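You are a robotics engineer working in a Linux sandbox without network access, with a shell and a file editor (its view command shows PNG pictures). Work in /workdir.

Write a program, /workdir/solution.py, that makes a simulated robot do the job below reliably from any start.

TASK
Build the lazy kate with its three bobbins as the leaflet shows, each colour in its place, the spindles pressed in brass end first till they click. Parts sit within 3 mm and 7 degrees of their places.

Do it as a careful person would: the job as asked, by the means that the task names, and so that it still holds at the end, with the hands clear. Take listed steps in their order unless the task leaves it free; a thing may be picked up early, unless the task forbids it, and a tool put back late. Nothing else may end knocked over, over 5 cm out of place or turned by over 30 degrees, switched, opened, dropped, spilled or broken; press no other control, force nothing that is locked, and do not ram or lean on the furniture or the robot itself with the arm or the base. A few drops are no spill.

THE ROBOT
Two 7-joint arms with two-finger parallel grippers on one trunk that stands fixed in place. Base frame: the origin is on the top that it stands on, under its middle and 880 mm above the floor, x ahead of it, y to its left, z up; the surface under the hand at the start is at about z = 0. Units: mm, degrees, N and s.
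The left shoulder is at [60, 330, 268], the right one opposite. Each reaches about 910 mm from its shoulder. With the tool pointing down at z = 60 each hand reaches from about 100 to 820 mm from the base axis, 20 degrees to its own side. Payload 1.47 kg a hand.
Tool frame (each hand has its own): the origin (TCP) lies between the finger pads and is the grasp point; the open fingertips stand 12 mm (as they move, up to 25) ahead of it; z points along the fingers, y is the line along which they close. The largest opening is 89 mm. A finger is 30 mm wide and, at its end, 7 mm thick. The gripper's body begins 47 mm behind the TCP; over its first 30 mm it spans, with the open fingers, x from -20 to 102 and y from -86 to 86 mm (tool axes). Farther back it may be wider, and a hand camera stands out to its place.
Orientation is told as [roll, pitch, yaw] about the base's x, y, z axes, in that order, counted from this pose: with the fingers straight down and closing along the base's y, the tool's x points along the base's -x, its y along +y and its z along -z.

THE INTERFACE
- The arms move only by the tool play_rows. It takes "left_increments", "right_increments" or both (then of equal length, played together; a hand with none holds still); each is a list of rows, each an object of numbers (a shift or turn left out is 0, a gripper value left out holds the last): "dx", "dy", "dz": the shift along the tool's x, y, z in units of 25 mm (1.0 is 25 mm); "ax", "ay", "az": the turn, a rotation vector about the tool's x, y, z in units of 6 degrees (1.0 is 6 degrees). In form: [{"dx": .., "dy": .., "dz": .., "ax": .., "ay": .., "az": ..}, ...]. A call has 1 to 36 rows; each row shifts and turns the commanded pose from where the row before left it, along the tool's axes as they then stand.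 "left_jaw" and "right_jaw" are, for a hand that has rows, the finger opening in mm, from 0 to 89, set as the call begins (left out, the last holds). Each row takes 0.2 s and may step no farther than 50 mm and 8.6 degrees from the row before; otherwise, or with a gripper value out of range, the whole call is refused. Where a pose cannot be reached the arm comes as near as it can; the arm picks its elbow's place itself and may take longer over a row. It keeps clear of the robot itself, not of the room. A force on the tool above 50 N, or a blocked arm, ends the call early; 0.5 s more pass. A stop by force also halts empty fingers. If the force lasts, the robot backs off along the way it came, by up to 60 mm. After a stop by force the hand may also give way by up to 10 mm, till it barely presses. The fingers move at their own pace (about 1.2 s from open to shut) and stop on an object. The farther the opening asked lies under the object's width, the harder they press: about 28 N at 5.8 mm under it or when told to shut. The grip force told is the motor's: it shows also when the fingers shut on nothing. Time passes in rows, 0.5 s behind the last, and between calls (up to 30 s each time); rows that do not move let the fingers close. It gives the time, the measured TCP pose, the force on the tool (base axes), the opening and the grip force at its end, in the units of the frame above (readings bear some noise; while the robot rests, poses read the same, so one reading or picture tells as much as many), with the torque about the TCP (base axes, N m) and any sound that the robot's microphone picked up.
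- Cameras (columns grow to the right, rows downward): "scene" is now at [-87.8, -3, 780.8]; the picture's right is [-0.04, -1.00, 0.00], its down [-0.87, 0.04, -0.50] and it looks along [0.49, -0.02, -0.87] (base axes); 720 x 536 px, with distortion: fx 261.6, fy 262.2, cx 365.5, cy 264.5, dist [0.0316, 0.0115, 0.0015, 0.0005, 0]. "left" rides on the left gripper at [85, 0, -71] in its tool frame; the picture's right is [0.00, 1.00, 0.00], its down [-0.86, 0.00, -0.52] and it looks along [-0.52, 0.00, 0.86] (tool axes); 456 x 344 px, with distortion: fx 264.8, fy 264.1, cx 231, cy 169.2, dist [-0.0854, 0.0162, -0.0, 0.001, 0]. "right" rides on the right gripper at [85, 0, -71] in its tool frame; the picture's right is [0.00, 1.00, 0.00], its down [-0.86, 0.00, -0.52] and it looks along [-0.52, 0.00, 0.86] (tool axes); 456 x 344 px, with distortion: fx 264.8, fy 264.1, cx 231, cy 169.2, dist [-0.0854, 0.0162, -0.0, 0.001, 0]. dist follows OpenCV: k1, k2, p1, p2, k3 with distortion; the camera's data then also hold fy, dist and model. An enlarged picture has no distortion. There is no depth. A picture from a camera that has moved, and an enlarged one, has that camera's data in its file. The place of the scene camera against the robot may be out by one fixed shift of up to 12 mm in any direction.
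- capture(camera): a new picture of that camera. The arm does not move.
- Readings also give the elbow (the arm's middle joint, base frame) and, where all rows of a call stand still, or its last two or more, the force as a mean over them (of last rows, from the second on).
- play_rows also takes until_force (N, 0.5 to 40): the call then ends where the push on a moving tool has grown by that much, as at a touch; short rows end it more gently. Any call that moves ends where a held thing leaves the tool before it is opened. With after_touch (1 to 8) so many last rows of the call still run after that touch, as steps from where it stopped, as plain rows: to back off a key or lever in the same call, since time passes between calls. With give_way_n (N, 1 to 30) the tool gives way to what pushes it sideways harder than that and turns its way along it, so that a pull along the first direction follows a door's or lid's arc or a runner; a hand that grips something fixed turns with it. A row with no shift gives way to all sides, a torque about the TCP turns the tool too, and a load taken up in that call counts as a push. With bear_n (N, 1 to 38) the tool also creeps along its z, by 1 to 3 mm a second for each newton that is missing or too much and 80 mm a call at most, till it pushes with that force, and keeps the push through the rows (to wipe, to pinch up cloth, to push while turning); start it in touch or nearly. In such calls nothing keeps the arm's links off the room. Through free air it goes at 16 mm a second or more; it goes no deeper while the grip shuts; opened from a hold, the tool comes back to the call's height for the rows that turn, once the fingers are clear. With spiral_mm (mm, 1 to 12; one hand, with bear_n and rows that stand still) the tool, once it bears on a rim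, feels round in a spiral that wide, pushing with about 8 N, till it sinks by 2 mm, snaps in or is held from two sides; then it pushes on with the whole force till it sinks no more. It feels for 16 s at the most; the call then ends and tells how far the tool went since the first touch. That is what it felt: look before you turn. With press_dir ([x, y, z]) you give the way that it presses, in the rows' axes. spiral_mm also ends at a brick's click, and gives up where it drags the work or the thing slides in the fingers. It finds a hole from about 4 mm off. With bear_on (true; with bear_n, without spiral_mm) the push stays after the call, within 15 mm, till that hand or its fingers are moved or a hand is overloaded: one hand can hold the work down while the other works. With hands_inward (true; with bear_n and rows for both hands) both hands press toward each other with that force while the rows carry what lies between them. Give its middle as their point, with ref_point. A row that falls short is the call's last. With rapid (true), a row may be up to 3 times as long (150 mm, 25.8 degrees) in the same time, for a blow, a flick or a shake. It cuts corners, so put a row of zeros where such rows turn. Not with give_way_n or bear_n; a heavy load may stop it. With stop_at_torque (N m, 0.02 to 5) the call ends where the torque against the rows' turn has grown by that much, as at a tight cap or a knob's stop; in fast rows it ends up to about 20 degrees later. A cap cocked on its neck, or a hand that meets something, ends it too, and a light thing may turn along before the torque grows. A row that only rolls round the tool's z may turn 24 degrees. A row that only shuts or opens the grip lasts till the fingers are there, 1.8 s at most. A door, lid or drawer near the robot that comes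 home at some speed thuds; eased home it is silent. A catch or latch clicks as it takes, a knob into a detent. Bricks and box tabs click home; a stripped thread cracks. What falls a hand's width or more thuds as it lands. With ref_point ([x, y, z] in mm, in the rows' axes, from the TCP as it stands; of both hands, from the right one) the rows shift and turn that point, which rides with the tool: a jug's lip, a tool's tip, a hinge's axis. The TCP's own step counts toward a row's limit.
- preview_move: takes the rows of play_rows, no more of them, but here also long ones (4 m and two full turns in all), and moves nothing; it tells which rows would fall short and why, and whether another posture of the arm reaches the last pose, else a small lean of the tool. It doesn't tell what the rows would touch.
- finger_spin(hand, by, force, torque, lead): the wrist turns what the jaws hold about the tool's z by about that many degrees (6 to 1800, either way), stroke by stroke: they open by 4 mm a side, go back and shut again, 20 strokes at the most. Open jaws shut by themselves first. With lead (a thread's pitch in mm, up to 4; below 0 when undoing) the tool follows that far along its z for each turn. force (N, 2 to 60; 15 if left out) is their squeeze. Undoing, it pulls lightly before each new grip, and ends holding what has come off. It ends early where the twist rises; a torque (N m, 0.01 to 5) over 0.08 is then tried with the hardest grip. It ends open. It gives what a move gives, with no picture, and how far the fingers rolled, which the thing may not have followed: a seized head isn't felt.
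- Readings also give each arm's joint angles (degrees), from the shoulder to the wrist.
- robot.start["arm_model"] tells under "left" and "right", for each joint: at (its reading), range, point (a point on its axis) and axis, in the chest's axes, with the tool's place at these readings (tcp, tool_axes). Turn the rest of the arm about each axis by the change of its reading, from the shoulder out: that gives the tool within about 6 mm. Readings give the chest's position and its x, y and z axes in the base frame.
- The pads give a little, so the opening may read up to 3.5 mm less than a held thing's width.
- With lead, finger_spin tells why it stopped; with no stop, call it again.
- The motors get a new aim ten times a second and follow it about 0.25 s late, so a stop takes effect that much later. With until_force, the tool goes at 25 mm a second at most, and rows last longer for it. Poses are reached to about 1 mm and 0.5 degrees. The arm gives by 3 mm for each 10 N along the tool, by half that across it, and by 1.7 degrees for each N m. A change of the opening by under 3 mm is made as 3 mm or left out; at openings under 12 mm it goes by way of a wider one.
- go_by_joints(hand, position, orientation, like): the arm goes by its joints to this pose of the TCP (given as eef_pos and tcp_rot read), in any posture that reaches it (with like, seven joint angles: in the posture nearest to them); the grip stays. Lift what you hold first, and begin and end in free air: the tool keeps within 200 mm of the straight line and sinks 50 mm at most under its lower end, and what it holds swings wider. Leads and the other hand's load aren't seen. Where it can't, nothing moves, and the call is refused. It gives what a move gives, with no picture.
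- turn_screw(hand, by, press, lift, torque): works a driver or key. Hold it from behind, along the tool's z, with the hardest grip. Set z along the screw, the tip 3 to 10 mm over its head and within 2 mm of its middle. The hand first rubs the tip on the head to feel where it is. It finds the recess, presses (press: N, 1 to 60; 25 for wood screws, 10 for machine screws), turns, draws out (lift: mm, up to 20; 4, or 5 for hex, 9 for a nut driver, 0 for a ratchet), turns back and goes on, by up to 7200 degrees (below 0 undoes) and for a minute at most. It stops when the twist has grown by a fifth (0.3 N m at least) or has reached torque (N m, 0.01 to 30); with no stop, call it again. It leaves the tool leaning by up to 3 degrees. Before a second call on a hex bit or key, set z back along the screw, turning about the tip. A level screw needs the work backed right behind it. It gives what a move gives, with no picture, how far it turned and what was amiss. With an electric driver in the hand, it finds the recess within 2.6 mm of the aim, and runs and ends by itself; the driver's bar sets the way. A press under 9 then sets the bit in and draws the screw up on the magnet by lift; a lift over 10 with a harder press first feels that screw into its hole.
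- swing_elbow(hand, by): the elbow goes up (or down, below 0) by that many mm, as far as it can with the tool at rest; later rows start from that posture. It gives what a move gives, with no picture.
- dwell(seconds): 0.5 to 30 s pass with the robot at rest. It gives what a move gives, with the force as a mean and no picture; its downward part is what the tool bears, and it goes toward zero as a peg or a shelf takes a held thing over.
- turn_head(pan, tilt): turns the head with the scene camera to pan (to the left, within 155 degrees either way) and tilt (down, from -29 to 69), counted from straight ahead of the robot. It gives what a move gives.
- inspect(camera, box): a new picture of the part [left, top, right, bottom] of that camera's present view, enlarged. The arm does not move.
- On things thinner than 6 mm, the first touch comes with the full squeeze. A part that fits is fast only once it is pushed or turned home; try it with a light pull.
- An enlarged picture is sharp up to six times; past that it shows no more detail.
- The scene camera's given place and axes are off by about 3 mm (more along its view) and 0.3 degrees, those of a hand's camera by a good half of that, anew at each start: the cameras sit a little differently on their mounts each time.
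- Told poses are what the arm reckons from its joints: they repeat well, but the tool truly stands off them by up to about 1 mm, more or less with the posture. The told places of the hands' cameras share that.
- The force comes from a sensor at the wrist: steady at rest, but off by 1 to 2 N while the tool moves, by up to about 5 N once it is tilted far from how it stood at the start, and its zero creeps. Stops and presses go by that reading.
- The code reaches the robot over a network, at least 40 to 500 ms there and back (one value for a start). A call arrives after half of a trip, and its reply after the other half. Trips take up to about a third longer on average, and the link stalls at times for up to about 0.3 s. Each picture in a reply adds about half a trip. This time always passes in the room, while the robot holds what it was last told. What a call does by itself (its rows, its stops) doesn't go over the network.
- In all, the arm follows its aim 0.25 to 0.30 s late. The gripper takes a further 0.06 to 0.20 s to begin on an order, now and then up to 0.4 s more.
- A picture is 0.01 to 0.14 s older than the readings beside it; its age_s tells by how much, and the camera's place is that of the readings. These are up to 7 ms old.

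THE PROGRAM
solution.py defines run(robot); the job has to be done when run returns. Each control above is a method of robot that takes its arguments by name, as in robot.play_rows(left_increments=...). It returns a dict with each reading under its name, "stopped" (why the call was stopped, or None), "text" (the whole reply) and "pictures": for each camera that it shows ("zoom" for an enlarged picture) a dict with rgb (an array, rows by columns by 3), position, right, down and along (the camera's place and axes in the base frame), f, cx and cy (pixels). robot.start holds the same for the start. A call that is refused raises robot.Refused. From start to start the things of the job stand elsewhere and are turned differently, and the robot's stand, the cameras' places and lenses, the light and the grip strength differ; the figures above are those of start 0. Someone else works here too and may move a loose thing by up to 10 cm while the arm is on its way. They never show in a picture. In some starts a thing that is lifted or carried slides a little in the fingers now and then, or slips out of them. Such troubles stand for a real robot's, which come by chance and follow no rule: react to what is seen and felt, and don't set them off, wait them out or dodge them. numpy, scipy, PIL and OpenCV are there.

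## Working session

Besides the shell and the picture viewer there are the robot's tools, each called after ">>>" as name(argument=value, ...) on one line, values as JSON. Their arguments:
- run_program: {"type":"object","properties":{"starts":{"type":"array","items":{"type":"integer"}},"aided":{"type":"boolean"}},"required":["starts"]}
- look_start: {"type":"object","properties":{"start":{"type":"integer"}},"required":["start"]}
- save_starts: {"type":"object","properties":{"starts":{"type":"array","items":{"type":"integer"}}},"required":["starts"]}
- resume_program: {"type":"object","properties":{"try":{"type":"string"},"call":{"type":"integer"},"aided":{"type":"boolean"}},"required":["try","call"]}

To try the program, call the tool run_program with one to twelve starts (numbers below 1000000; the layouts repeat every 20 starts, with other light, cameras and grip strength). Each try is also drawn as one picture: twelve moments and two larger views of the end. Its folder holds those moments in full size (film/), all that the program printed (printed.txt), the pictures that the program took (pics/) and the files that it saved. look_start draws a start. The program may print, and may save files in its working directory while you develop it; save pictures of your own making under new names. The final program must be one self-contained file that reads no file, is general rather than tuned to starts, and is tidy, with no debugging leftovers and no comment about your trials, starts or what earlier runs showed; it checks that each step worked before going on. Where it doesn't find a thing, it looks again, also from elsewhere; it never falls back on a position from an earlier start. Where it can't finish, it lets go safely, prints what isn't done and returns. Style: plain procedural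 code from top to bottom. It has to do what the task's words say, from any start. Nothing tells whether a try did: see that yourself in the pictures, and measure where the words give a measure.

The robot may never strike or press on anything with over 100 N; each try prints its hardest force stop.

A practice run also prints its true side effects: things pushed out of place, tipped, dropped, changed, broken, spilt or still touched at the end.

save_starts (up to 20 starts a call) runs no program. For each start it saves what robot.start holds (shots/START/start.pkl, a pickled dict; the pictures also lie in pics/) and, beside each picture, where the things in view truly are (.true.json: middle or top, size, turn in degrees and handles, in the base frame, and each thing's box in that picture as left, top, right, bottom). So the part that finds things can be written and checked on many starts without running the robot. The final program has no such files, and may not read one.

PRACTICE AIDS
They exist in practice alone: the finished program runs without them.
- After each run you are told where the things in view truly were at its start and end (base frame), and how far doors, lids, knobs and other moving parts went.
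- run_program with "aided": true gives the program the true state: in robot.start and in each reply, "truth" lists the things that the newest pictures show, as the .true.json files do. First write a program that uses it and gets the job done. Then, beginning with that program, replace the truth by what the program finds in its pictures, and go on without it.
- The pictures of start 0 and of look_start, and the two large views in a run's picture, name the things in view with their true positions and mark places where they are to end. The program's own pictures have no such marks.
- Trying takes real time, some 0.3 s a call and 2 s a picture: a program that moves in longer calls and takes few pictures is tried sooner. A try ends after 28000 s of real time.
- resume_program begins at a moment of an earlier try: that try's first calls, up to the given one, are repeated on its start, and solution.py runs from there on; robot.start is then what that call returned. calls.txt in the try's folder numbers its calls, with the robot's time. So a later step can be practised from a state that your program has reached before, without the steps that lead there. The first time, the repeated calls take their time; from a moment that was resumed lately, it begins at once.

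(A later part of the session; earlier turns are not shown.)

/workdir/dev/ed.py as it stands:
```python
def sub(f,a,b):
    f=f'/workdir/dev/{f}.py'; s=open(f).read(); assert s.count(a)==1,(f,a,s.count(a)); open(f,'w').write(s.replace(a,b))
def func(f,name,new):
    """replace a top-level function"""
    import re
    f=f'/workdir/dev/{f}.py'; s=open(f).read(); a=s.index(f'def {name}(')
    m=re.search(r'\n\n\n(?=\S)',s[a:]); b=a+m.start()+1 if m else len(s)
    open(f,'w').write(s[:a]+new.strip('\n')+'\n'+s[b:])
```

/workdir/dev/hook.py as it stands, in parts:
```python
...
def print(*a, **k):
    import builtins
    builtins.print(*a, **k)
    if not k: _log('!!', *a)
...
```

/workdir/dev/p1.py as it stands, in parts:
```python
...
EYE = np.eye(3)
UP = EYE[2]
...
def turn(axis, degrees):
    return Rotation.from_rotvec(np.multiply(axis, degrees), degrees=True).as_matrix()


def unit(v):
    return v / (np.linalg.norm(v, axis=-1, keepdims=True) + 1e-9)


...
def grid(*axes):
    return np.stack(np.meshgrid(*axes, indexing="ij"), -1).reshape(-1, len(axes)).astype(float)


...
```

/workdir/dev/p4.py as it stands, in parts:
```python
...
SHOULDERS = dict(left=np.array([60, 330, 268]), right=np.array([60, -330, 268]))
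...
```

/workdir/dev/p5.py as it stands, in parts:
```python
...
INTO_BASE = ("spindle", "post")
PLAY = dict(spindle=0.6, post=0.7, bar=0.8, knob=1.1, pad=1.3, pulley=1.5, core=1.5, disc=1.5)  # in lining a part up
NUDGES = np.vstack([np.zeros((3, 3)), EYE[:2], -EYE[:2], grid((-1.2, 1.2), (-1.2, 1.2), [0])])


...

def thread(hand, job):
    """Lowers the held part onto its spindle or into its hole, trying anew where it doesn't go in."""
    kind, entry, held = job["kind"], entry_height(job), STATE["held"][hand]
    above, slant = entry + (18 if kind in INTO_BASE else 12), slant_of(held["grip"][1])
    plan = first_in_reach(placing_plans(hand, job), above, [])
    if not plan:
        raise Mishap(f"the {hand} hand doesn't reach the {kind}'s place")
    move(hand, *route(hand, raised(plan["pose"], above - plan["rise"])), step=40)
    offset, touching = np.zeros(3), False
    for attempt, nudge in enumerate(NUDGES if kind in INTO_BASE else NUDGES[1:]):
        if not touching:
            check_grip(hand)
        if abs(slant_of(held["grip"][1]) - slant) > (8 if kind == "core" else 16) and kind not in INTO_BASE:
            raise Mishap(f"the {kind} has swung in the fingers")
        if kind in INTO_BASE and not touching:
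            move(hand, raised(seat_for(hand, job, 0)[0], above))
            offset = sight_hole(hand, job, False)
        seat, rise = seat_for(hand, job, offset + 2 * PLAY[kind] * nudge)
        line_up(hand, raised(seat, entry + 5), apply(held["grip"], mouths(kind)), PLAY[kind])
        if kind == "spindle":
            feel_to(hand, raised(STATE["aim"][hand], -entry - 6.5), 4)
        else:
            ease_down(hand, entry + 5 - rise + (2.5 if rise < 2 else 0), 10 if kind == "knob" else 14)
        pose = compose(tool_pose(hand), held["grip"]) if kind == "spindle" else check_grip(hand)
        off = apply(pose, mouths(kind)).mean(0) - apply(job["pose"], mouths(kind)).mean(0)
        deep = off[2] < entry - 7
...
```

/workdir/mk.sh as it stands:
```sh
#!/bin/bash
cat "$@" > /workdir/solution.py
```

```bash
cd /workdir && cat > dev/kn3.py <<'E'
import re,glob,sys,numpy as np,collections
np.set_printoptions(precision=1,suppress=True)
C=collections.Counter()
for f in sorted(sum([glob.glob(f'/workdir/runs/{p}/log.txt') for p in sys.argv[1:]],[])):
    for blk in open(f).read().split('=== JOB ')[1:]:
        kind=blk.split()[0]
        if kind in('spindle',): continue
        L=blk.split('\n'); out=[]; place=np.array(re.search(r'\[(.*?)\]',L[0]).group(1).split(),float)
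        for i,l in enumerate(L):
            if l.startswith('check_grip') and ' g p=' in L[i-1]:
                m=re.search(r' \[(.*?)\] tilt',l)
                p=np.array(m.group(1).split(),float)
                j=i-1; n=0
                while ' g p=' in L[j]: j-=1; n+=1
                F=np.array(eval(re.search(r'F=(\[.*?\])',L[i-1]).group(1))); F0=np.array(eval(re.search(r'F=(\[.*?\])',L[j]).group(1)))
                h=L[i-1].split()[2]; u=np.array([60,330 if h=='l' else -330])-place[:2]; u/=np.linalg.norm(u); d=F-F0
                stall=d[2]>8 and p[2]-place[2]>5
                out.append(f"{h} z{p[2]-place[2]:.0f} in{d[:2]@u:.1f} side{d[1]*u[0]-d[0]*u[1]:.1f}" if stall else 'ok' if n==1 else 'slid')
        if out: C[kind,out[0] if len(out[0])<5 else 'stall']+=1
        if out and len(out[0])>4 and kind!='knob': print(f.split('/')[-2][-3:],kind,' | '.join(out))
print(sorted(C.items()))
E
python3 dev/kn3.py '027*'
```

```text
240 pad l z111 in5.1 side0.5
240 pulley l z103 in6.0 side-0.2
240 post r z15 in5.3 side2.6 | slid
245 pad l z110 in6.2 side-0.9
245 post r z16 in4.8 side1.3 | slid
247 pulley l z102 in6.5 side1.4
247 post r z15 in4.1 side5.4 | slid
248 pad l z110 in4.7 side1.2
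248 pulley l z102 in6.6 side-0.6
248 post r z15 in6.0 side0.8 | slid
249 pulley l z130 in6.5 side0.3 | slid
249 bar l z20 in6.2 side-1.3
255 pad l z111 in5.4 side-0.1
258 pad l z111 in4.5 side-1.4
[(('bar', 'ok'), 9), (('bar', 'stall'), 1), (('core', 'ok'), 26), (('core', 'slid'), 7), (('disc', 'ok'), 22), (('disc', 'slid'), 11), (('knob', 'ok'), 11), (('knob', 'slid'), 12), (('knob', 'stall'), 7), (('pad', 'ok'), 10), (('pad', 'slid'), 21), (('pad', 'stall'), 5), (('post', 'ok'), 2), (('post', 'slid'), 4), (('post', 'stall'), 4), (('pulley', 'ok'), 14), (('pulley', 'slid'), 16), (('pulley', 'stall'), 4)]
```

```bash
cd /workdir/dev && cat > e3.py <<'E'
from ed import *
sub('p5','''    offset, touching = np.zeros(3), False
    for attempt, nudge in enumerate(NUDGES if kind in INTO_BASE else NUDGES[1:]):
''','''    offset, touching = np.zeros(3), False
    for attempt, nudge in enumerate(nudges(hand, job)):
''')
sub('p5','offset + 2 * PLAY[kind] * nudge)','offset + nudge)')
sub('p5','''def thread(hand''','''def nudges(hand, job):
    """The shifts with which a part is tried in turn. They lean toward the shoulder, as a pushing arm strays from it."""
    kind, inward = job["kind"], unit((SHOULDERS[hand] - job["pose"][0]) * (1, 1, 0))
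    shifts = [(0, 0)] * (3 if kind in INTO_BASE else 1) + [(2, 0), (0, 2), (0, -2), (-2, 0), *grid((2.4, -2.4), (2.4, -2.4))]
    return PLAY[kind] * np.add(shifts, (0.5 * (kind != "spindle"), 0)) @ [inward, np.cross(UP, inward)]


def thread(hand''')
sub('p5','''NUDGES = np.vstack([np.zeros((3, 3)), EYE[:2], -EYE[:2], grid((-1.2, 1.2), (-1.2, 1.2), [0])])
''','')
E
python3 e3.py; cd ..; grep -B8 -A3 "doesn't reach the knob" runs/027_start255/log.txt | cut -c1-250;  grep -B4 -A6 "spindle isn't where" runs/027_start250/log.txt | cut -c1-250; grep -h -B3 "didn't get" runs/027*/log.txt | cut -c1-200 | grep -v "^--"
```

```text
look_closely[77] #397 (0.2s): knob  [536.4 107.4  11.9] tilt 90.0 q=0.78 | err [ 0.4 -0.6  0.9] true tilt 89
first_in_reach[78] #398 (0.0s): left [538.2 111.8  31.4] lean,yaw [ -2. -14.   0.] 37 cost 26.4 open 32 rise None
   #400 t=632.3 l n=1 p=[539.3 112.1 113. ] r=[-9.9, -9.9, 38.3] F=[0.9, -0.3, 0.0] w=32.0 
   #401 t=636.9 l n=20 g p=[539.5 111.9  31.7] r=[-9.9, -9.9, 38.2] F=[0.5, -0.5, -0.4] w=32.0 
   #402 t=638.7 l n=1 p=[539.4 112.   32. ] r=[-9.9, -9.9, 38.2] F=[0.4, -0.2, 0.1] w=23.1 
   #403 t=640.6 l n=6 p=[539.9 112.2 114.3] r=[-9.9, -9.9, 38.2] F=[0.9, -0.2, 0.0] w=22.9 
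   #404 preview left hand would fall short: row 9, 10, 11, 12, 13 (row 9: the arm is stretched; short by 25.0 mm and 16.0 degrees; no clear posture reaches the last pose from here)
first_in_reach[78] #403 (0.0s): None
!! the left hand doesn't reach the knob's place
   #406 t=644.1 l n=12 p=[295.8 198.3 126.4] r=[0.1, -10.3, 20.2] F=[0.6, -0.6, 0.1] w=22.9 
   #407 t=648.6 l n=21 g p=[294.9 198.3  44.9] r=[0.1, -10.2, 20.2] F=[0.8, -0.5, 0.0] w=22.4 stopped in row 20 (left hand): the force on the tool changed by as muc
   #408 t=649.9 l n=1 p=[295.  198.2  44.9] r=[0.1, -10.2, 20.2] F=[0.5, -0.4, -0.1] w=34.8 
first_in_reach[11] #79 (0.0s): right [ 431.4 -278.1  130. ] lean,yaw [-0. -0.  0.] -60 cost -16.0 open 24 rise None
   #81 t=131.9 r n=11 p=[ 432.5 -277.9  211.6] r=[-0.1, 0.1, -59.6] F=[0.3, 0.2, 0.5] w=23.7 
   #84 t=143.4 r n=3 p=[ 475.7 -252.6  211.5] r=[-0.3, 0.0, -59.9] F=[0.5, 0.3, 0.2] w=23.7 
look_closely[11] #81 (10.4s): raised
!! the spindle isn't where it was
   #86 t=146.3 r n=7 p=[ 475.9 -252.1  294.2] r=[-0.1, 0.0, -59.9] F=[0.0, 0.0, 0.2] w=23.7 
   #87 t=148.3 go_by_joints 
survey[12] #87 (0.8s): base [245.6 -34.6  25. ] missing [] odd core orange [319.  437.1  10.9] tilt 90.0 q=0.49 | err [-2.  -8.9  0.9] true tilt 90; disc teal [ 334.6 -469.    19.7] tilt 24.2 q=0.46 | err [-1.4 11.   3.7] true tilt 23
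first_in_reach[13] #90 (0.0s): right [ 431.4 -278.1  130. ] lean,yaw [-0. -0.  0.] -30 cost -10.6 open 24 rise None
   #92 t=152.9 r n=7 p=[ 431.8 -278.5  212.5] r=[0.0, 0.0, -30.1] F=[0.0, -0.1, 0.6] w=23.7 
look_closely[13] #92 (0.0s): spindle  [ 434.9 -284.7   94. ] tilt 0.6 q=0.40
   #303 t=512.7 r n=1 p=[ 424.9 -533.7   35.5] r=[0.0, 0.0, -46.5] F=[-1.2, -1.1, 2.4] w=47.9 
   #304 t=513.9 r n=1 p=[ 425.  -532.5   34.4] r=[0.0, 0.0, -46.5] F=[0.0, -0.2, 0.0] w=71.9 
   #305 t=515.8 r n=6 p=[ 424.7 -533.4  116.3] r=[-0.1, -0.1, -46.5] F=[0.2, 0.1, -0.4] w=71.9 
!! the fingers didn't get the disc
   #482 t=862.6 r n=1 p=[ 286.9 -163.4   37.6] r=[0.0, -0.3, -60.1] F=[0.2, -1.4, 1.7] w=15.6 
   #483 t=864.3 r n=1 p=[ 286.7 -163.6   37.2] r=[0.0, -0.3, -60.1] F=[-0.2, -1.3, -0.4] w=39.6 
   #484 t=866.4 r n=6 p=[ 286.4 -163.8  119.3] r=[0.0, -0.3, -60.1] F=[-0.2, -1.3, -0.5] w=39.6 
!! the fingers didn't get the knob
   #191 t=310.9 l n=1 p=[355.4 244.6  37.9] r=[0.0, 0.0, 60.5] F=[0.6, -0.3, -0.2] w=47.7 
   #192 t=312.4 l n=1 p=[355.4 244.6  37.9] r=[0.0, 0.0, 60.5] F=[0.6, 0.0, -0.1] w=71.5 
   #193 t=314.4 l n=6 p=[355.4 244.6 116.2] r=[0.0, 0.0, 60.5] F=[0.5, -0.1, -0.4] w=71.5 
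!! the fingers didn't get the pulley
   #249 t=447.0 l n=1 p=[269.9 178.1  37.2] r=[-0.1, -0.2, 59.8] F=[-0.3, -0.1, 0.0] w=48.3 
   #250 t=448.4 l n=1 p=[269.9 178.2  37.1] r=[-0.1, -0.2, 59.8] F=[-0.3, -0.1, 0.2] w=72.4 
   #251 t=450.4 l n=6 p=[269.3 179.5 116.1] r=[-0.1, -0.2, 59.8] F=[-0.3, 0.3, 0.0] w=72.4 
!! the fingers didn't get the pulley
   #114 t=169.7 l n=1 p=[360.5 135.7  37.2] r=[0.1, 0.1, 28.6] F=[0.5, -1.2, 1.3] w=24.2 
   #115 t=171.2 l n=1 p=[360.5 135.7  37.2] r=[0.1, 0.1, 28.6] F=[0.1, -0.4, 0.3] w=48.0 
   #116 t=173.1 l n=6 p=[360.2 136.5 120.1] r=[0.1, 0.0, 28.6] F=[0.2, -0.4, -0.2] w=48.0 
!! the fingers didn't get the pad
```

```bash
cd /workdir && ./mk.sh dev/p[1-5].py dev/hook.py && python3 -c "import solution"; rm -f log.txt; mkdir -p bak/r028 && cp dev/p[1-5].py bak/r028/
```

```text
(no output)
```

>>> run_program(starts=[301,303,304,306,311,312,313,316,317,319,300,309], aided=true)

```text
start 301: the program ran to its end; ended at 742 s after 445 calls; force stops 0; side effects: none; picture: runs/028_start301/film.png
truly, at the start (base frame, mm): felt brake pad middle [365.0, 65.0, 16.0], turned -90.0 degrees; bobbin pulley middle [355.0, 243.0, 20.0], turned -90.0 degrees; bobbin core middle [417.0, 226.0, 52.0], turned 31.0 degrees; bobbin end disc middle [341.0, -454.0, 18.0], turned 85.0 degrees; spindle knob middle [274.0, 281.0, 26.0], turned -138.0 degrees; felt brake pad middle [285.0, 173.0, 16.0], turned 110.0 degrees; bobbin pulley middle [404.0, 363.0, 20.0], turned -17.0 degrees; bobbin core middle [193.0, 145.0, 52.0], turned 153.0 degrees; bobbin end disc middle [381.0, -304.0, 18.0], turned 77.0 degrees; spindle knob middle [204.0, -238.0, 26.0], turned 31.0 degrees; felt brake pad middle [346.0, -52.0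, 16.0], turned -70.0 degrees; bobbin pulley middle [355.0, 155.0, 20.0], turned -90.0 degrees; bobbin core middle [353.0, 22.0, 52.0], turned -81.0 degrees; bobbin end disc middle [355.0, -225.0, 18.0], turned -90.0 degrees; spindle knob middle [245.0, -392.0, 26.0], turned -18.0 degrees; top bar middle [435.0, -15.0, 17.0], turned -90.0 degrees
truly, at the end (base frame, mm): felt brake pad middle [264.0, 51.0, 42.0], turned -59.0 degrees; bobbin pulley middle [265.0, 51.0, 54.0], turned -59.0 degrees; bobbin core middle [265.0, 51.0, 97.0], turned 25.0 degrees; bobbin end disc middle [265.0, 51.0, 137.0], turned 85.0 degrees; spindle knob middle [265.0, 51.0, 174.0], turned -80.0 degrees; felt brake pad middle [265.0, -120.0, 42.0], turned -172.0 degrees; bobbin pulley middle [265.0, -34.0, 54.0], turned -7.0 degrees; bobbin core middle [265.0, -35.0, 97.0], turned 153.0 degrees; bobbin end disc middle [265.0, -34.0, 137.0], turned 8.0 degrees; spindle knob middle [265.0, -34.0, 174.0], turned -33.0 degrees; felt brake pad middle [265.0, -34.0, 42.0], turned -84.0 degrees; bobbin pulley middle [265.0, -119.0, 54.0], turned -88.0 degrees; bobbin core middle [265.0, -120.0, 97.0], turned -82.0 degrees; bobbin end disc middle [265.0, -120.0, 137.0], turned -90.0 degrees; spindle knob middle [265.0, -119.0, 174.0], turned -18.0 degrees; top bar middle [265.0, -35.0, 155.0], turned -90.0 degrees
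the fingers didn't get the knob
The lazy kate is built.

start 303: the program ran to its end; ended at 778 s after 493 calls; force stops 0; side effects: none; picture: runs/028_start303/film.png
truly, at the start (base frame, mm): felt brake pad middle [272.0, 329.0, 16.0], turned 105.0 degrees; bobbin pulley middle [271.0, 232.0, 20.0], turned -155.0 degrees; bobbin core middle [222.0, 105.0, 52.0], turned 154.0 degrees; bobbin end disc middle [350.0, -554.0, 6.0], turned 106.0 degrees; spindle knob middle [375.0, 45.0, 26.0], turned -58.0 degrees; felt brake pad middle [375.0, -13.0, 16.0], turned 51.0 degrees; bobbin pulley middle [364.0, 347.0, 20.0], turned 0.0 degrees; bobbin core middle [527.0, 24.0, 10.0], turned 85.0 degrees; bobbin end disc middle [399.0, -446.0, 18.0], turned 1.0 degrees; spindle knob middle [350.0, -271.0, 26.0], turned -77.0 degrees; felt brake pad middle [344.0, -129.0, 16.0], turned 13.0 degrees; bobbin pulley middle [365.0, 188.0, 20.0], turned -138.0 degrees; bobbin core middle [433.0, 71.0, 52.0], turned -163.0 degrees; bobbin end disc middle [215.0, -288.0, 18.0], turned 144.0 degrees; spindle knob middle [292.0, -327.0, 26.0], turned 69.0 degrees; top bar middle [435.0, -65.0, 17.0], turned -90.0 degrees
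truly, at the end (base frame, mm): bobbin pulley middle [264.0, 0.0, 54.0], turned -156.0 degrees; bobbin core middle [264.0, 0.0, 97.0], turned 154.0 degrees; bobbin end disc middle [264.0, 0.0, 137.0], turned 127.0 degrees; spindle knob middle [263.0, -1.0, 174.0], turned -58.0 degrees; bobbin pulley middle [265.0, -86.0, 54.0], turned 1.0 degrees; bobbin core middle [264.0, -86.0, 97.0], turned -22.0 degrees; bobbin end disc middle [265.0, -85.0, 137.0], turned 20.0 degrees; spindle knob middle [264.0, -85.0, 174.0], turned -55.0 degrees; bobbin pulley middle [265.0, -170.0, 54.0], turned -126.0 degrees; bobbin core middle [265.0, -170.0, 97.0], turned -168.0 degrees; bobbin end disc middle [265.0, -171.0, 137.0], turned 135.0 degrees; spindle knob middle [265.0, -170.0, 174.0], turned 70.0 degrees; top bar middle [264.0, -85.0, 155.0], turned -90.0 degrees; yarn guide post middle [201.0, -86.0, 80.0], turned -90.0 degrees; ink pad middle [300.0, 560.0, 8.0], turned -90.0 degrees; repair ticket middle [430.0, 560.0, 1.0], turned -90.0 degrees
the spindle slipped out of the fingers
the spindle isn't in its place
the pulley slipped out of the fingers
The lazy kate is built.

start 304: the program ran to its end; ended at 696 s after 431 calls; force stops 0; side effects: none; picture: runs/028_start304/film.png
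truly, at the start (base frame, mm): felt brake pad middle [357.0, 72.0, 16.0], turned 77.0 degrees; bobbin pulley middle [298.0, 398.0, 20.0], turned -56.0 degrees; bobbin core middle [282.0, 118.0, 52.0], turned 20.0 degrees; bobbin end disc middle [310.0, -460.0, 18.0], turned 131.0 degrees; spindle knob middle [295.0, 264.0, 26.0], turned 3.0 degrees; felt brake pad middle [337.0, 286.0, 16.0], turned 0.0 degrees; bobbin pulley middle [274.0, 194.0, 20.0], turned -169.0 degrees; bobbin core middle [334.0, -136.0, 52.0], turned 12.0 degrees; bobbin end disc middle [310.0, -321.0, 18.0], turned -5.0 degrees; spindle knob middle [395.0, -166.0, 26.0], turned -25.0 degrees; felt brake pad middle [229.0, -195.0, 16.0], turned 18.0 degrees; bobbin pulley middle [374.0, 162.0, 20.0], turned -78.0 degrees; bobbin core middle [439.0, 325.0, 52.0], turned 47.0 degrees; bobbin end disc middle [355.0, -225.0, 18.0], turned -90.0 degrees; spindle knob middle [188.0, -242.0, 26.0], turned -96.0 degrees; top bar middle [435.0, -15.0, 17.0], turned -90.0 degrees
truly, at the end (base frame, mm): felt brake pad middle [265.0, 50.0, 42.0], turned 140.0 degrees; bobbin pulley middle [265.0, 51.0, 54.0], turned -55.0 degrees; bobbin core middle [265.0, 51.0, 97.0], turned 41.0 degrees; bobbin end disc middle [264.0, 51.0, 137.0], turned 132.0 degrees; spindle knob middle [265.0, 51.0, 174.0], turned 2.0 degrees; felt brake pad middle [265.0, -119.0, 42.0], turned 13.0 degrees; bobbin pulley middle [265.0, -34.0, 54.0], turned -172.0 degrees; bobbin core middle [265.0, -34.0, 97.0], turned 12.0 degrees; bobbin end disc middle [265.0, -35.0, 137.0], turned -5.0 degrees; spindle knob middle [265.0, -34.0, 174.0], turned -37.0 degrees; bobbin pulley middle [265.0, -119.0, 54.0], turned -75.0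 degrees; bobbin core middle [265.0, -120.0, 97.0], turned 47.0 degrees; bobbin end disc middle [265.0, -120.0, 137.0], turned -89.0 degrees; spindle knob middle [265.0, -119.0, 174.0], turned -86.0 degrees; top bar middle [266.0, -34.0, 155.0], turned -90.0 degrees; yarn guide post middle [202.0, -35.0, 80.0], turned -90.0 degrees
The lazy kate is built.

start 306: the program ran to its end; ended at 914 s after 457 calls; force stops 0; side effects: none; picture: runs/028_start306/film.png
truly, at the start (base frame, mm): felt brake pad middle [176.0, 241.0, 16.0], turned 169.0 degrees; bobbin pulley middle [355.0, 343.0, 20.0], turned -90.0 degrees; bobbin core middle [370.0, 400.0, 52.0], turned -176.0 degrees; bobbin end disc middle [329.0, -317.0, 18.0], turned 45.0 degrees; felt brake pad middle [365.0, 100.0, 16.0], turned -90.0 degrees; bobbin pulley middle [397.0, 478.0, 20.0], turned -165.0 degrees; bobbin core middle [283.0, 358.0, 52.0], turned -33.0 degrees; bobbin end disc middle [327.0, -192.0, 18.0], turned -30.0 degrees; spindle knob middle [338.0, -10.0, 26.0], turned -172.0 degrees; felt brake pad middle [365.0, 35.0, 16.0], turned -90.0 degrees; bobbin pulley middle [355.0, 255.0, 20.0], turned -90.0 degrees; bobbin core middle [263.0, 274.0, 52.0], turned 98.0 degrees; bobbin end disc middle [433.0, -338.0, 18.0], turned -91.0 degrees; spindle knob middle [202.0, -99.0, 26.0], turned -83.0 degrees; top bar middle [435.0, 85.0, 17.0], turned -90.0 degrees; yarn guide post middle [435.0, -240.0, 74.0], turned -90.0 degrees
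truly, at the end (base frame, mm): bobbin pulley middle [264.0, 151.0, 54.0], turned -136.0 degrees; bobbin core middle [264.0, 152.0, 97.0], turned -176.0 degrees; bobbin end disc middle [263.0, 151.0, 137.0], turned 45.0 degrees; spindle knob middle [267.0, -19.0, 174.0], turned -139.0 degrees; felt brake pad middle [264.0, 152.0, 42.0], turned -93.0 degrees; bobbin pulley middle [266.0, 66.0, 54.0], turned -148.0 degrees; bobbin core middle [265.0, 67.0, 97.0], turned -32.0 degrees; bobbin end disc middle [265.0, 66.0, 137.0], turned -29.0 degrees; spindle knob middle [264.0, 152.0, 174.0], turned 122.0 degrees; bobbin pulley middle [267.0, -19.0, 54.0], turned -80.0 degrees; bobbin core middle [267.0, -19.0, 97.0], turned 99.0 degrees; bobbin end disc middle [267.0, -19.0, 137.0], turned -100.0 degrees; spindle knob middle [265.0, 66.0, 174.0], turned -78.0 degrees; top bar middle [266.0, 66.0, 155.0], turned -89.0 degrees; yarn guide post middle [202.0, 65.0, 80.0], turned -89.0 degrees; bag sealer plug middle [393.0, -570.0, 85.0], turned -90.0 degrees
The lazy kate is built.

start 311: the program ran to its end; ended at 713 s after 455 calls; force stops 0; side effects: none; picture: runs/028_start311/film.png
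truly, at the start (base frame, mm): felt brake pad middle [414.0, 383.0, 16.0], turned 11.0 degrees; bobbin pulley middle [366.0, 221.0, 20.0], turned 18.0 degrees; bobbin core middle [315.0, 397.0, 52.0], turned -24.0 degrees; bobbin end disc middle [300.0, -450.0, 18.0], turned 141.0 degrees; spindle knob middle [226.0, 166.0, 26.0], turned -127.0 degrees; felt brake pad middle [319.0, -347.0, 16.0], turned -133.0 degrees; bobbin pulley middle [334.0, 318.0, 20.0], turned -96.0 degrees; bobbin core middle [520.0, 104.0, 10.0], turned -82.0 degrees; bobbin end disc middle [413.0, -427.0, 18.0], turned 176.0 degrees; spindle knob middle [337.0, -166.0, 26.0], turned 31.0 degrees; felt brake pad middle [366.0, 10.0, 16.0], turned -128.0 degrees; bobbin pulley middle [368.0, 112.0, 20.0], turned 133.0 degrees; bobbin core middle [433.0, 320.0, 52.0], turned 104.0 degrees; bobbin end disc middle [331.0, -279.0, 18.0], turned 79.0 degrees; spindle knob middle [232.0, -204.0, 26.0], turned 57.0 degrees; top bar middle [435.0, -15.0, 17.0], turned -90.0 degrees
truly, at the end (base frame, mm): felt brake pad middle [265.0, -119.0, 42.0], turned -3.0 degrees; bobbin pulley middle [265.0, 51.0, 54.0], turned 15.0 degrees; bobbin core middle [265.0, 51.0, 97.0], turned -24.0 degrees; bobbin end disc middle [265.0, 51.0, 137.0], turned 141.0 degrees; spindle knob middle [265.0, 51.0, 174.0], turned -143.0 degrees; bobbin pulley middle [265.0, -34.0, 54.0], turned -96.0 degrees; bobbin core middle [266.0, -34.0, 97.0], turned -79.0 degrees; bobbin end disc middle [265.0, -34.0, 137.0], turned 175.0 degrees; spindle knob middle [265.0, -34.0, 174.0], turned -48.0 degrees; felt brake pad middle [265.0, 51.0, 42.0], turned -142.0 degrees; bobbin pulley middle [265.0, -119.0, 54.0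], turned 171.0 degrees; bobbin core middle [265.0, -119.0, 97.0], turned 103.0 degrees; bobbin end disc middle [266.0, -119.0, 137.0], turned 79.0 degrees; spindle knob middle [265.0, -119.0, 174.0], turned 54.0 degrees; top bar middle [265.0, -34.0, 155.0], turned -90.0 degrees; yarn guide post middle [202.0, -34.0, 80.0], turned -90.0 degrees
The lazy kate is built.

start 312: the program ran to its end; ended at 713 s after 456 calls; force stops 0; side effects: none; picture: runs/028_start312/film.png
truly, at the start (base frame, mm): felt brake pad middle [365.0, 15.0, 16.0], turned -90.0 degrees; bobbin pulley middle [398.0, 198.0, 20.0], turned 79.0 degrees; bobbin core middle [287.0, 322.0, 52.0], turned -81.0 degrees; bobbin end disc middle [290.0, -489.0, 18.0], turned -43.0 degrees; spindle knob middle [183.0, 82.0, 26.0], turned 103.0 degrees; felt brake pad middle [288.0, 166.0, 16.0], turned 105.0 degrees; bobbin pulley middle [383.0, 305.0, 20.0], turned 8.0 degrees; bobbin core middle [350.0, -171.0, 52.0], turned 173.0 degrees; bobbin end disc middle [209.0, -287.0, 18.0], turned -93.0 degrees; spindle knob middle [395.0, -190.0, 26.0], turned -11.0 degrees; felt brake pad middle [387.0, -40.0, 16.0], turned 48.0 degrees; bobbin pulley middle [385.0, 101.0, 20.0], turned -36.0 degrees; bobbin core middle [273.0, 265.0, 52.0], turned 167.0 degrees; bobbin end disc middle [341.0, -270.0, 18.0], turned -30.0 degrees; spindle knob middle [270.0, -299.0, 26.0], turned -113.0 degrees; top bar middle [435.0, -65.0, 17.0], turned -90.0 degrees
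truly, at the end (base frame, mm): felt brake pad middle [265.0, 0.0, 42.0], turned -94.0 degrees; bobbin pulley middle [265.0, 1.0, 54.0], turned 83.0 degrees; bobbin core middle [265.0, 1.0, 97.0], turned -81.0 degrees; bobbin end disc middle [265.0, 1.0, 137.0], turned -43.0 degrees; spindle knob middle [265.0, 0.0, 174.0], turned 105.0 degrees; felt brake pad middle [265.0, -169.0, 42.0], turned 105.0 degrees; bobbin pulley middle [265.0, -84.0, 54.0], turned 10.0 degrees; bobbin core middle [265.0, -85.0, 97.0], turned 172.0 degrees; bobbin end disc middle [265.0, -85.0, 137.0], turned -113.0 degrees; spindle knob middle [264.0, -170.0, 174.0], turned -11.0 degrees; felt brake pad middle [265.0, -85.0, 42.0], turned 17.0 degrees; bobbin pulley middle [265.0, -170.0, 54.0], turned -23.0 degrees; bobbin core middle [265.0, -169.0, 97.0], turned 167.0 degrees; bobbin end disc middle [265.0, -170.0, 137.0], turned -30.0 degrees; spindle knob middle [265.0, -85.0, 174.0], turned -115.0 degrees; top bar middle [265.0, -84.0, 155.0], turned -90.0 degrees
the knob isn't where it was
the knob isn't where it was
The lazy kate is built.

start 313: the program ran to its end; ended at 794 s after 467 calls; force stops 0; side effects: none; picture: runs/028_start313/film.png
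truly, at the start (base frame, mm): felt brake pad middle [427.0, 91.0, 16.0], turned -32.0 degrees; bobbin pulley middle [304.0, 211.0, 20.0], turned 21.0 degrees; bobbin core middle [358.0, 276.0, 52.0], turned 60.0 degrees; bobbin end disc middle [300.0, -394.0, 18.0], turned -62.0 degrees; spindle knob middle [415.0, 353.0, 26.0], turned -49.0 degrees; felt brake pad middle [384.0, 165.0, 16.0], turned 90.0 degrees; bobbin pulley middle [296.0, 321.0, 20.0], turned 10.0 degrees; bobbin core middle [397.0, 453.0, 10.0], turned -8.0 degrees; bobbin end disc middle [355.0, -313.0, 18.0], turned -90.0 degrees; spindle knob middle [416.0, -440.0, 26.0], turned -144.0 degrees; felt brake pad middle [340.0, 111.0, 16.0], turned 8.0 degrees; bobbin pulley middle [188.0, 151.0, 20.0], turned 60.0 degrees; bobbin core middle [375.0, 217.0, 52.0], turned 19.0 degrees; bobbin end disc middle [222.0, -239.0, 18.0], turned -90.0 degrees; spindle knob middle [344.0, -209.0, 26.0], turned -149.0 degrees; top bar middle [432.0, -65.0, 17.0], turned 94.0 degrees
truly, at the end (base frame, mm): felt brake pad middle [265.0, -34.0, 42.0], turned -26.0 degrees; bobbin pulley middle [265.0, 51.0, 54.0], turned 21.0 degrees; bobbin core middle [265.0, 51.0, 97.0], turned 60.0 degrees; bobbin end disc middle [265.0, 51.0, 137.0], turned -63.0 degrees; spindle knob middle [265.0, -33.0, 174.0], turned -50.0 degrees; felt brake pad middle [266.0, -119.0, 42.0], turned 92.0 degrees; bobbin pulley middle [265.0, -34.0, 54.0], turned -18.0 degrees; bobbin core middle [265.0, -33.0, 97.0], turned -114.0 degrees; bobbin end disc middle [265.0, -34.0, 137.0], turned -90.0 degrees; spindle knob middle [265.0, -118.0, 174.0], turned -173.0 degrees; felt brake pad middle [265.0, 51.0, 42.0], turned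 68.0 degrees; bobbin pulley middle [265.0, -119.0, 54.0], turned 60.0 degrees; bobbin core middle [265.0, -119.0, 97.0], turned 19.0 degrees; bobbin end disc middle [266.0, -119.0, 137.0], turned -70.0 degrees; spindle knob middle [265.0, 51.0, 174.0], turned -129.0 degrees; top bar middle [265.0, -34.0, 155.0], turned 90.0 degrees
the fingers didn't get the knob
The lazy kate is built.

start 316: the program ran to its end; ended at 387 s after 238 calls; force stops 0; side effects: none; picture: runs/028_start316/film.png
truly, at the start (base frame, mm): felt brake pad middle [370.0, -137.0, 16.0], turned 106.0 degrees; bobbin pulley middle [266.0, 262.0, 20.0], turned -84.0 degrees; bobbin core middle [299.0, 317.0, 52.0], turned -81.0 degrees; bobbin end disc middle [292.0, -502.0, 18.0], turned 156.0 degrees; spindle knob middle [225.0, 85.0, 26.0], turned 62.0 degrees; felt brake pad middle [365.0, -50.0, 16.0], turned -90.0 degrees; bobbin pulley middle [413.0, 270.0, 20.0], turned -50.0 degrees; bobbin core middle [278.0, 188.0, 52.0], turned -36.0 degrees; bobbin end disc middle [372.0, -301.0, 18.0], turned -94.0 degrees; spindle knob middle [422.0, -207.0, 26.0], turned -107.0 degrees; felt brake pad middle [199.0, -294.0, 16.0], turned 156.0 degrees; bobbin pulley middle [381.0, 364.0, 17.0], turned 13.0 degrees; bobbin core middle [388.0, 25.0, 52.0], turned 58.0 degrees; bobbin end disc middle [272.0, -262.0, 18.0], turned -138.0 degrees; spindle knob middle [392.0, -425.0, 26.0], turned -64.0 degrees; top bar middle [435.0, -65.0, 17.0], turned -90.0 degrees
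truly, at the end (base frame, mm): felt brake pad middle [265.0, 1.0, 42.0], turned 128.0 degrees; bobbin pulley middle [266.0, 262.0, 20.0], turned -84.0 degrees; bobbin core middle [299.0, 317.0, 52.0], turned -81.0 degrees; bobbin end disc middle [292.0, -502.0, 18.0], turned 156.0 degrees; spindle knob middle [225.0, 85.0, 26.0], turned 62.0 degrees; felt brake pad middle [339.0, 4.0, 16.0], turned -91.0 degrees; bobbin pulley middle [413.0, 270.0, 20.0], turned -50.0 degrees; bobbin core middle [278.0, 188.0, 52.0], turned -36.0 degrees; bobbin end disc middle [372.0, -301.0, 18.0], turned -94.0 degrees; spindle knob middle [422.0, -207.0, 26.0], turned -107.0 degrees; felt brake pad middle [264.0, -84.0, 42.0], turned 128.0 degrees; bobbin pulley middle [381.0, 364.0, 17.0], turned 14.0 degrees; bobbin core middle [388.0, 25.0, 52.0], turned 58.0 degrees; bobbin end disc middle [272.0, -262.0, 18.0], turned -138.0 degrees; spindle knob middle [392.0, -425.0, 26.0], turned -64.0 degrees; top bar middle [435.0, -65.0, 17.0], turned -90.0 degrees
the fingers didn't get the pad
the fingers didn't get the pad
no hand finds room at the pad and reaches it
the right hand doesn't come up
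the right hand doesn't come up
the right hand doesn't come up
the right hand doesn't come up
the right hand doesn't come up
Not built in: pad, teal pulley, orange pulley, purple pulley, teal core, orange core, purple core, teal disc, orange disc, purple disc, bar, knob, knob, knob, post

start 317: the program ran to its end; ended at 681 s after 432 calls; force stops 0; side effects: none; picture: runs/028_start317/film.png
truly, at the start (base frame, mm): felt brake pad middle [356.0, 248.0, 16.0], turned -134.0 degrees; bobbin pulley middle [272.0, 301.0, 20.0], turned 139.0 degrees; bobbin core middle [513.0, 136.0, 10.0], turned 90.0 degrees; bobbin end disc middle [278.0, -400.0, 18.0], turned 38.0 degrees; spindle knob middle [236.0, 118.0, 26.0], turned 176.0 degrees; felt brake pad middle [350.0, -35.0, 16.0], turned 43.0 degrees; bobbin pulley middle [362.0, 162.0, 20.0], turned 22.0 degrees; bobbin core middle [428.0, 173.0, 52.0], turned -136.0 degrees; bobbin end disc middle [381.0, -304.0, 18.0], turned -98.0 degrees; spindle knob middle [220.0, -245.0, 26.0], turned -144.0 degrees; felt brake pad middle [369.0, -184.0, 16.0], turned -144.0 degrees; bobbin pulley middle [271.0, 179.0, 20.0], turned -84.0 degrees; bobbin core middle [448.0, 328.0, 52.0], turned -154.0 degrees; bobbin end disc middle [296.0, -285.0, 18.0], turned 110.0 degrees; spindle knob middle [214.0, -200.0, 26.0], turned -17.0 degrees; top bar middle [435.0, -15.0, 17.0], turned -90.0 degrees
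truly, at the end (base frame, mm): felt brake pad middle [265.0, -119.0, 42.0], turned -129.0 degrees; bobbin pulley middle [264.0, 51.0, 54.0], turned 136.0 degrees; bobbin core middle [264.0, 51.0, 97.0], turned -114.0 degrees; bobbin end disc middle [264.0, 51.0, 137.0], turned 38.0 degrees; spindle knob middle [265.0, 51.0, 174.0], turned -174.0 degrees; felt brake pad middle [264.0, 51.0, 42.0], turned 28.0 degrees; bobbin pulley middle [265.0, -34.0, 54.0], turned 27.0 degrees; bobbin core middle [264.0, -34.0, 97.0], turned -136.0 degrees; bobbin end disc middle [265.0, -34.0, 137.0], turned -167.0 degrees; spindle knob middle [265.0, -119.0, 174.0], turned -172.0 degrees; felt brake pad middle [264.0, -34.0, 42.0], turned -150.0 degrees; bobbin pulley middle [265.0, -119.0, 54.0], turned -82.0 degrees; bobbin core middle [265.0, -119.0, 97.0], turned -155.0 degrees; bobbin end disc middle [265.0, -119.0, 137.0], turned 110.0 degrees; spindle knob middle [265.0, -34.0, 174.0], turned 7.0 degrees; top bar middle [265.0, -34.0, 155.0], turned -90.0 degrees
The lazy kate is built.

start 319: the program ran to its end; ended at 892 s after 463 calls; force stops 0; side effects: none; picture: runs/028_start319/film.png
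truly, at the start (base frame, mm): felt brake pad middle [289.0, 232.0, 16.0], turned -120.0 degrees; bobbin pulley middle [277.0, 316.0, 20.0], turned 13.0 degrees; bobbin core middle [224.0, 157.0, 52.0], turned 103.0 degrees; bobbin end disc middle [269.0, -422.0, 18.0], turned 125.0 degrees; spindle knob middle [340.0, 66.0, 26.0], turned 24.0 degrees; felt brake pad middle [382.0, 13.0, 16.0], turned -50.0 degrees; bobbin pulley middle [367.0, 181.0, 20.0], turned -3.0 degrees; bobbin core middle [417.0, 256.0, 52.0], turned 19.0 degrees; bobbin end disc middle [297.0, -301.0, 18.0], turned 139.0 degrees; spindle knob middle [374.0, -330.0, 26.0], turned 7.0 degrees; felt brake pad middle [356.0, -142.0, 16.0], turned -1.0 degrees; bobbin pulley middle [398.0, 411.0, 18.0], turned 178.0 degrees; bobbin core middle [402.0, 480.0, 10.0], turned -176.0 degrees; bobbin end disc middle [208.0, -220.0, 18.0], turned 85.0 degrees; spindle knob middle [406.0, -206.0, 26.0], turned -1.0 degrees; top bar middle [435.0, -15.0, 17.0], turned -90.0 degrees
truly, at the end (base frame, mm): felt brake pad middle [265.0, -119.0, 42.0], turned -92.0 degrees; bobbin pulley middle [265.0, 51.0, 54.0], turned 13.0 degrees; bobbin core middle [265.0, 51.0, 97.0], turned 103.0 degrees; bobbin end disc middle [265.0, 51.0, 137.0], turned 159.0 degrees; spindle knob middle [265.0, 51.0, 174.0], turned 113.0 degrees; felt brake pad middle [265.0, 50.0, 42.0], turned -84.0 degrees; bobbin pulley middle [265.0, -35.0, 54.0], turned -4.0 degrees; bobbin core middle [266.0, -34.0, 97.0], turned 55.0 degrees; bobbin end disc middle [265.0, -34.0, 137.0], turned 139.0 degrees; spindle knob middle [265.0, -119.0, 174.0], turned -2.0 degrees; felt brake pad middle [265.0, -35.0, 42.0], turned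 -16.0 degrees; bobbin pulley middle [265.0, -120.0, 54.0], turned 147.0 degrees; bobbin core middle [265.0, -119.0, 97.0], turned -6.0 degrees; bobbin end disc middle [265.0, -120.0, 137.0], turned 115.0 degrees; spindle knob middle [265.0, -34.0, 174.0], turned -61.0 degrees; top bar middle [265.0, -34.0, 155.0], turned -90.0 degrees
the core has swung in the fingers
the disc slipped out of the fingers
The lazy kate is built.

start 300: the program ran to its end; ended at 826 s after 465 calls; force stops 0; side effects: none; picture: runs/028_start300/film.png
truly, at the start (base frame, mm): felt brake pad middle [381.0, 72.0, 16.0], turned 70.0 degrees; bobbin pulley middle [279.0, 355.0, 20.0], turned -90.0 degrees; bobbin core middle [534.0, 115.0, 10.0], turned -85.0 degrees; bobbin end disc middle [340.0, -440.0, 18.0], turned -105.0 degrees; spindle knob middle [347.0, 130.0, 26.0], turned 70.0 degrees; felt brake pad middle [276.0, -256.0, 16.0], turned 98.0 degrees; bobbin pulley middle [363.0, 269.0, 20.0], turned 88.0 degrees; bobbin core middle [395.0, -47.0, 52.0], turned -101.0 degrees; bobbin end disc middle [355.0, -313.0, 18.0], turned -90.0 degrees; spindle knob middle [191.0, 121.0, 26.0], turned -124.0 degrees; felt brake pad middle [339.0, -96.0, 16.0], turned -80.0 degrees; bobbin pulley middle [268.0, 214.0, 20.0], turned -171.0 degrees; bobbin core middle [431.0, 370.0, 52.0], turned 31.0 degrees; bobbin end disc middle [355.0, -225.0, 18.0], turned -90.0 degrees; spindle knob middle [389.0, 7.0, 26.0], turned -87.0 degrees; top bar middle [435.0, -15.0, 17.0], turned -90.0 degrees
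truly, at the end (base frame, mm): felt brake pad middle [265.0, 51.0, 42.0], turned 93.0 degrees; bobbin pulley middle [265.0, 51.0, 54.0], turned -113.0 degrees; bobbin core middle [265.0, 51.0, 97.0], turned -113.0 degrees; bobbin end disc middle [266.0, 51.0, 137.0], turned -105.0 degrees; spindle knob middle [265.0, -119.0, 174.0], turned 37.0 degrees; bobbin pulley middle [265.0, -34.0, 54.0], turned 87.0 degrees; bobbin core middle [265.0, -34.0, 97.0], turned -101.0 degrees; bobbin end disc middle [265.0, -34.0, 137.0], turned -138.0 degrees; spindle knob middle [265.0, 51.0, 174.0], turned -142.0 degrees; felt brake pad middle [265.0, -34.0, 42.0], turned 32.0 degrees; bobbin pulley middle [265.0, -119.0, 54.0], turned -168.0 degrees; bobbin core middle [265.0, -119.0, 97.0], turned 31.0 degrees; bobbin end disc middle [265.0, -119.0, 137.0], turned -90.0 degrees; spindle knob middle [265.0, -34.0, 174.0], turned -97.0 degrees; top bar middle [265.0, -34.0, 155.0], turned -90.0 degrees; yarn guide post middle [202.0, -34.0, 80.0], turned -90.0 degrees
the pulley slipped out of the fingers
the left hand was stopped on its way
the disc slipped out of the fingers
The lazy kate is built.

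start 309: the program ran to its end; ended at 1055 s after 593 calls; force stops 0; side effects: none; picture: runs/028_start309/film.png
truly, at the start (base frame, mm): felt brake pad middle [429.0, 273.0, 16.0], turned -151.0 degrees; bobbin pulley middle [352.0, 360.0, 20.0], turned 84.0 degrees; bobbin core middle [427.0, 334.0, 52.0], turned 81.0 degrees; bobbin end disc middle [288.0, -329.0, 18.0], turned -45.0 degrees; spindle knob middle [234.0, 220.0, 26.0], turned 154.0 degrees; felt brake pad middle [365.0, 100.0, 16.0], turned -90.0 degrees; bobbin pulley middle [395.0, 512.0, 18.0], turned -84.0 degrees; bobbin core middle [412.0, 389.0, 52.0], turned -65.0 degrees; bobbin end disc middle [276.0, -245.0, 18.0], turned 91.0 degrees; spindle knob middle [286.0, -162.0, 26.0], turned 57.0 degrees; felt brake pad middle [347.0, -10.0, 16.0], turned -45.0 degrees; bobbin pulley middle [308.0, 275.0, 20.0], turned 103.0 degrees; bobbin core middle [292.0, 339.0, 52.0], turned -35.0 degrees; bobbin end disc middle [182.0, -137.0, 18.0], turned -30.0 degrees; spindle knob middle [356.0, -138.0, 26.0], turned -120.0 degrees; top bar middle [425.0, 117.0, 17.0], turned 85.0 degrees
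truly, at the end (base frame, mm): felt brake pad middle [429.0, 273.0, 16.0], turned -151.0 degrees; bobbin pulley middle [352.0, 360.0, 20.0], turned 84.0 degrees; bobbin core middle [427.0, 334.0, 52.0], turned 81.0 degrees; bobbin end disc middle [288.0, -329.0, 18.0], turned -45.0 degrees; spindle knob middle [234.0, 220.0, 26.0], turned 154.0 degrees; felt brake pad middle [369.0, 102.0, 16.0], turned -92.0 degrees; bobbin pulley middle [395.0, 512.0, 18.0], turned -84.0 degrees; bobbin core middle [412.0, 389.0, 52.0], turned -65.0 degrees; bobbin end disc middle [276.0, -245.0, 18.0], turned 91.0 degrees; spindle knob middle [286.0, -162.0, 26.0], turned 57.0 degrees; felt brake pad middle [347.0, -9.0, 16.0], turned -45.0 degrees; bobbin pulley middle [308.0, 275.0, 20.0], turned 103.0 degrees; bobbin core middle [292.0, 339.0, 52.0], turned -35.0 degrees; bobbin end disc middle [182.0, -137.0, 18.0], turned -30.0 degrees; spindle knob middle [356.0, -138.0, 26.0], turned -120.0 degrees; top bar middle [425.0, 117.0, 17.0], turned 85.0 degrees
the spindle doesn't go in
the spindle slipped out of the fingers
the spindle isn't where it was
the spindle isn't where it was
the spindle slipped out of the fingers
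no spindle is to be found
the spindle isn't where it was
the spindle isn't where it was
no spindle is to be found
the spindle isn't where it was
the spindle isn't where it was
no spindle is to be found
the spindle isn't where it was
the spindle isn't where it was
no spindle is to be found
the spindle isn't where it was
the spindle isn't where it was
Not built in: spindle, pad, pad, pad, teal pulley, orange pulley, purple pulley, teal core, orange core, purple core, teal disc, orange disc, purple disc, bar, knob, knob, knob, post
```

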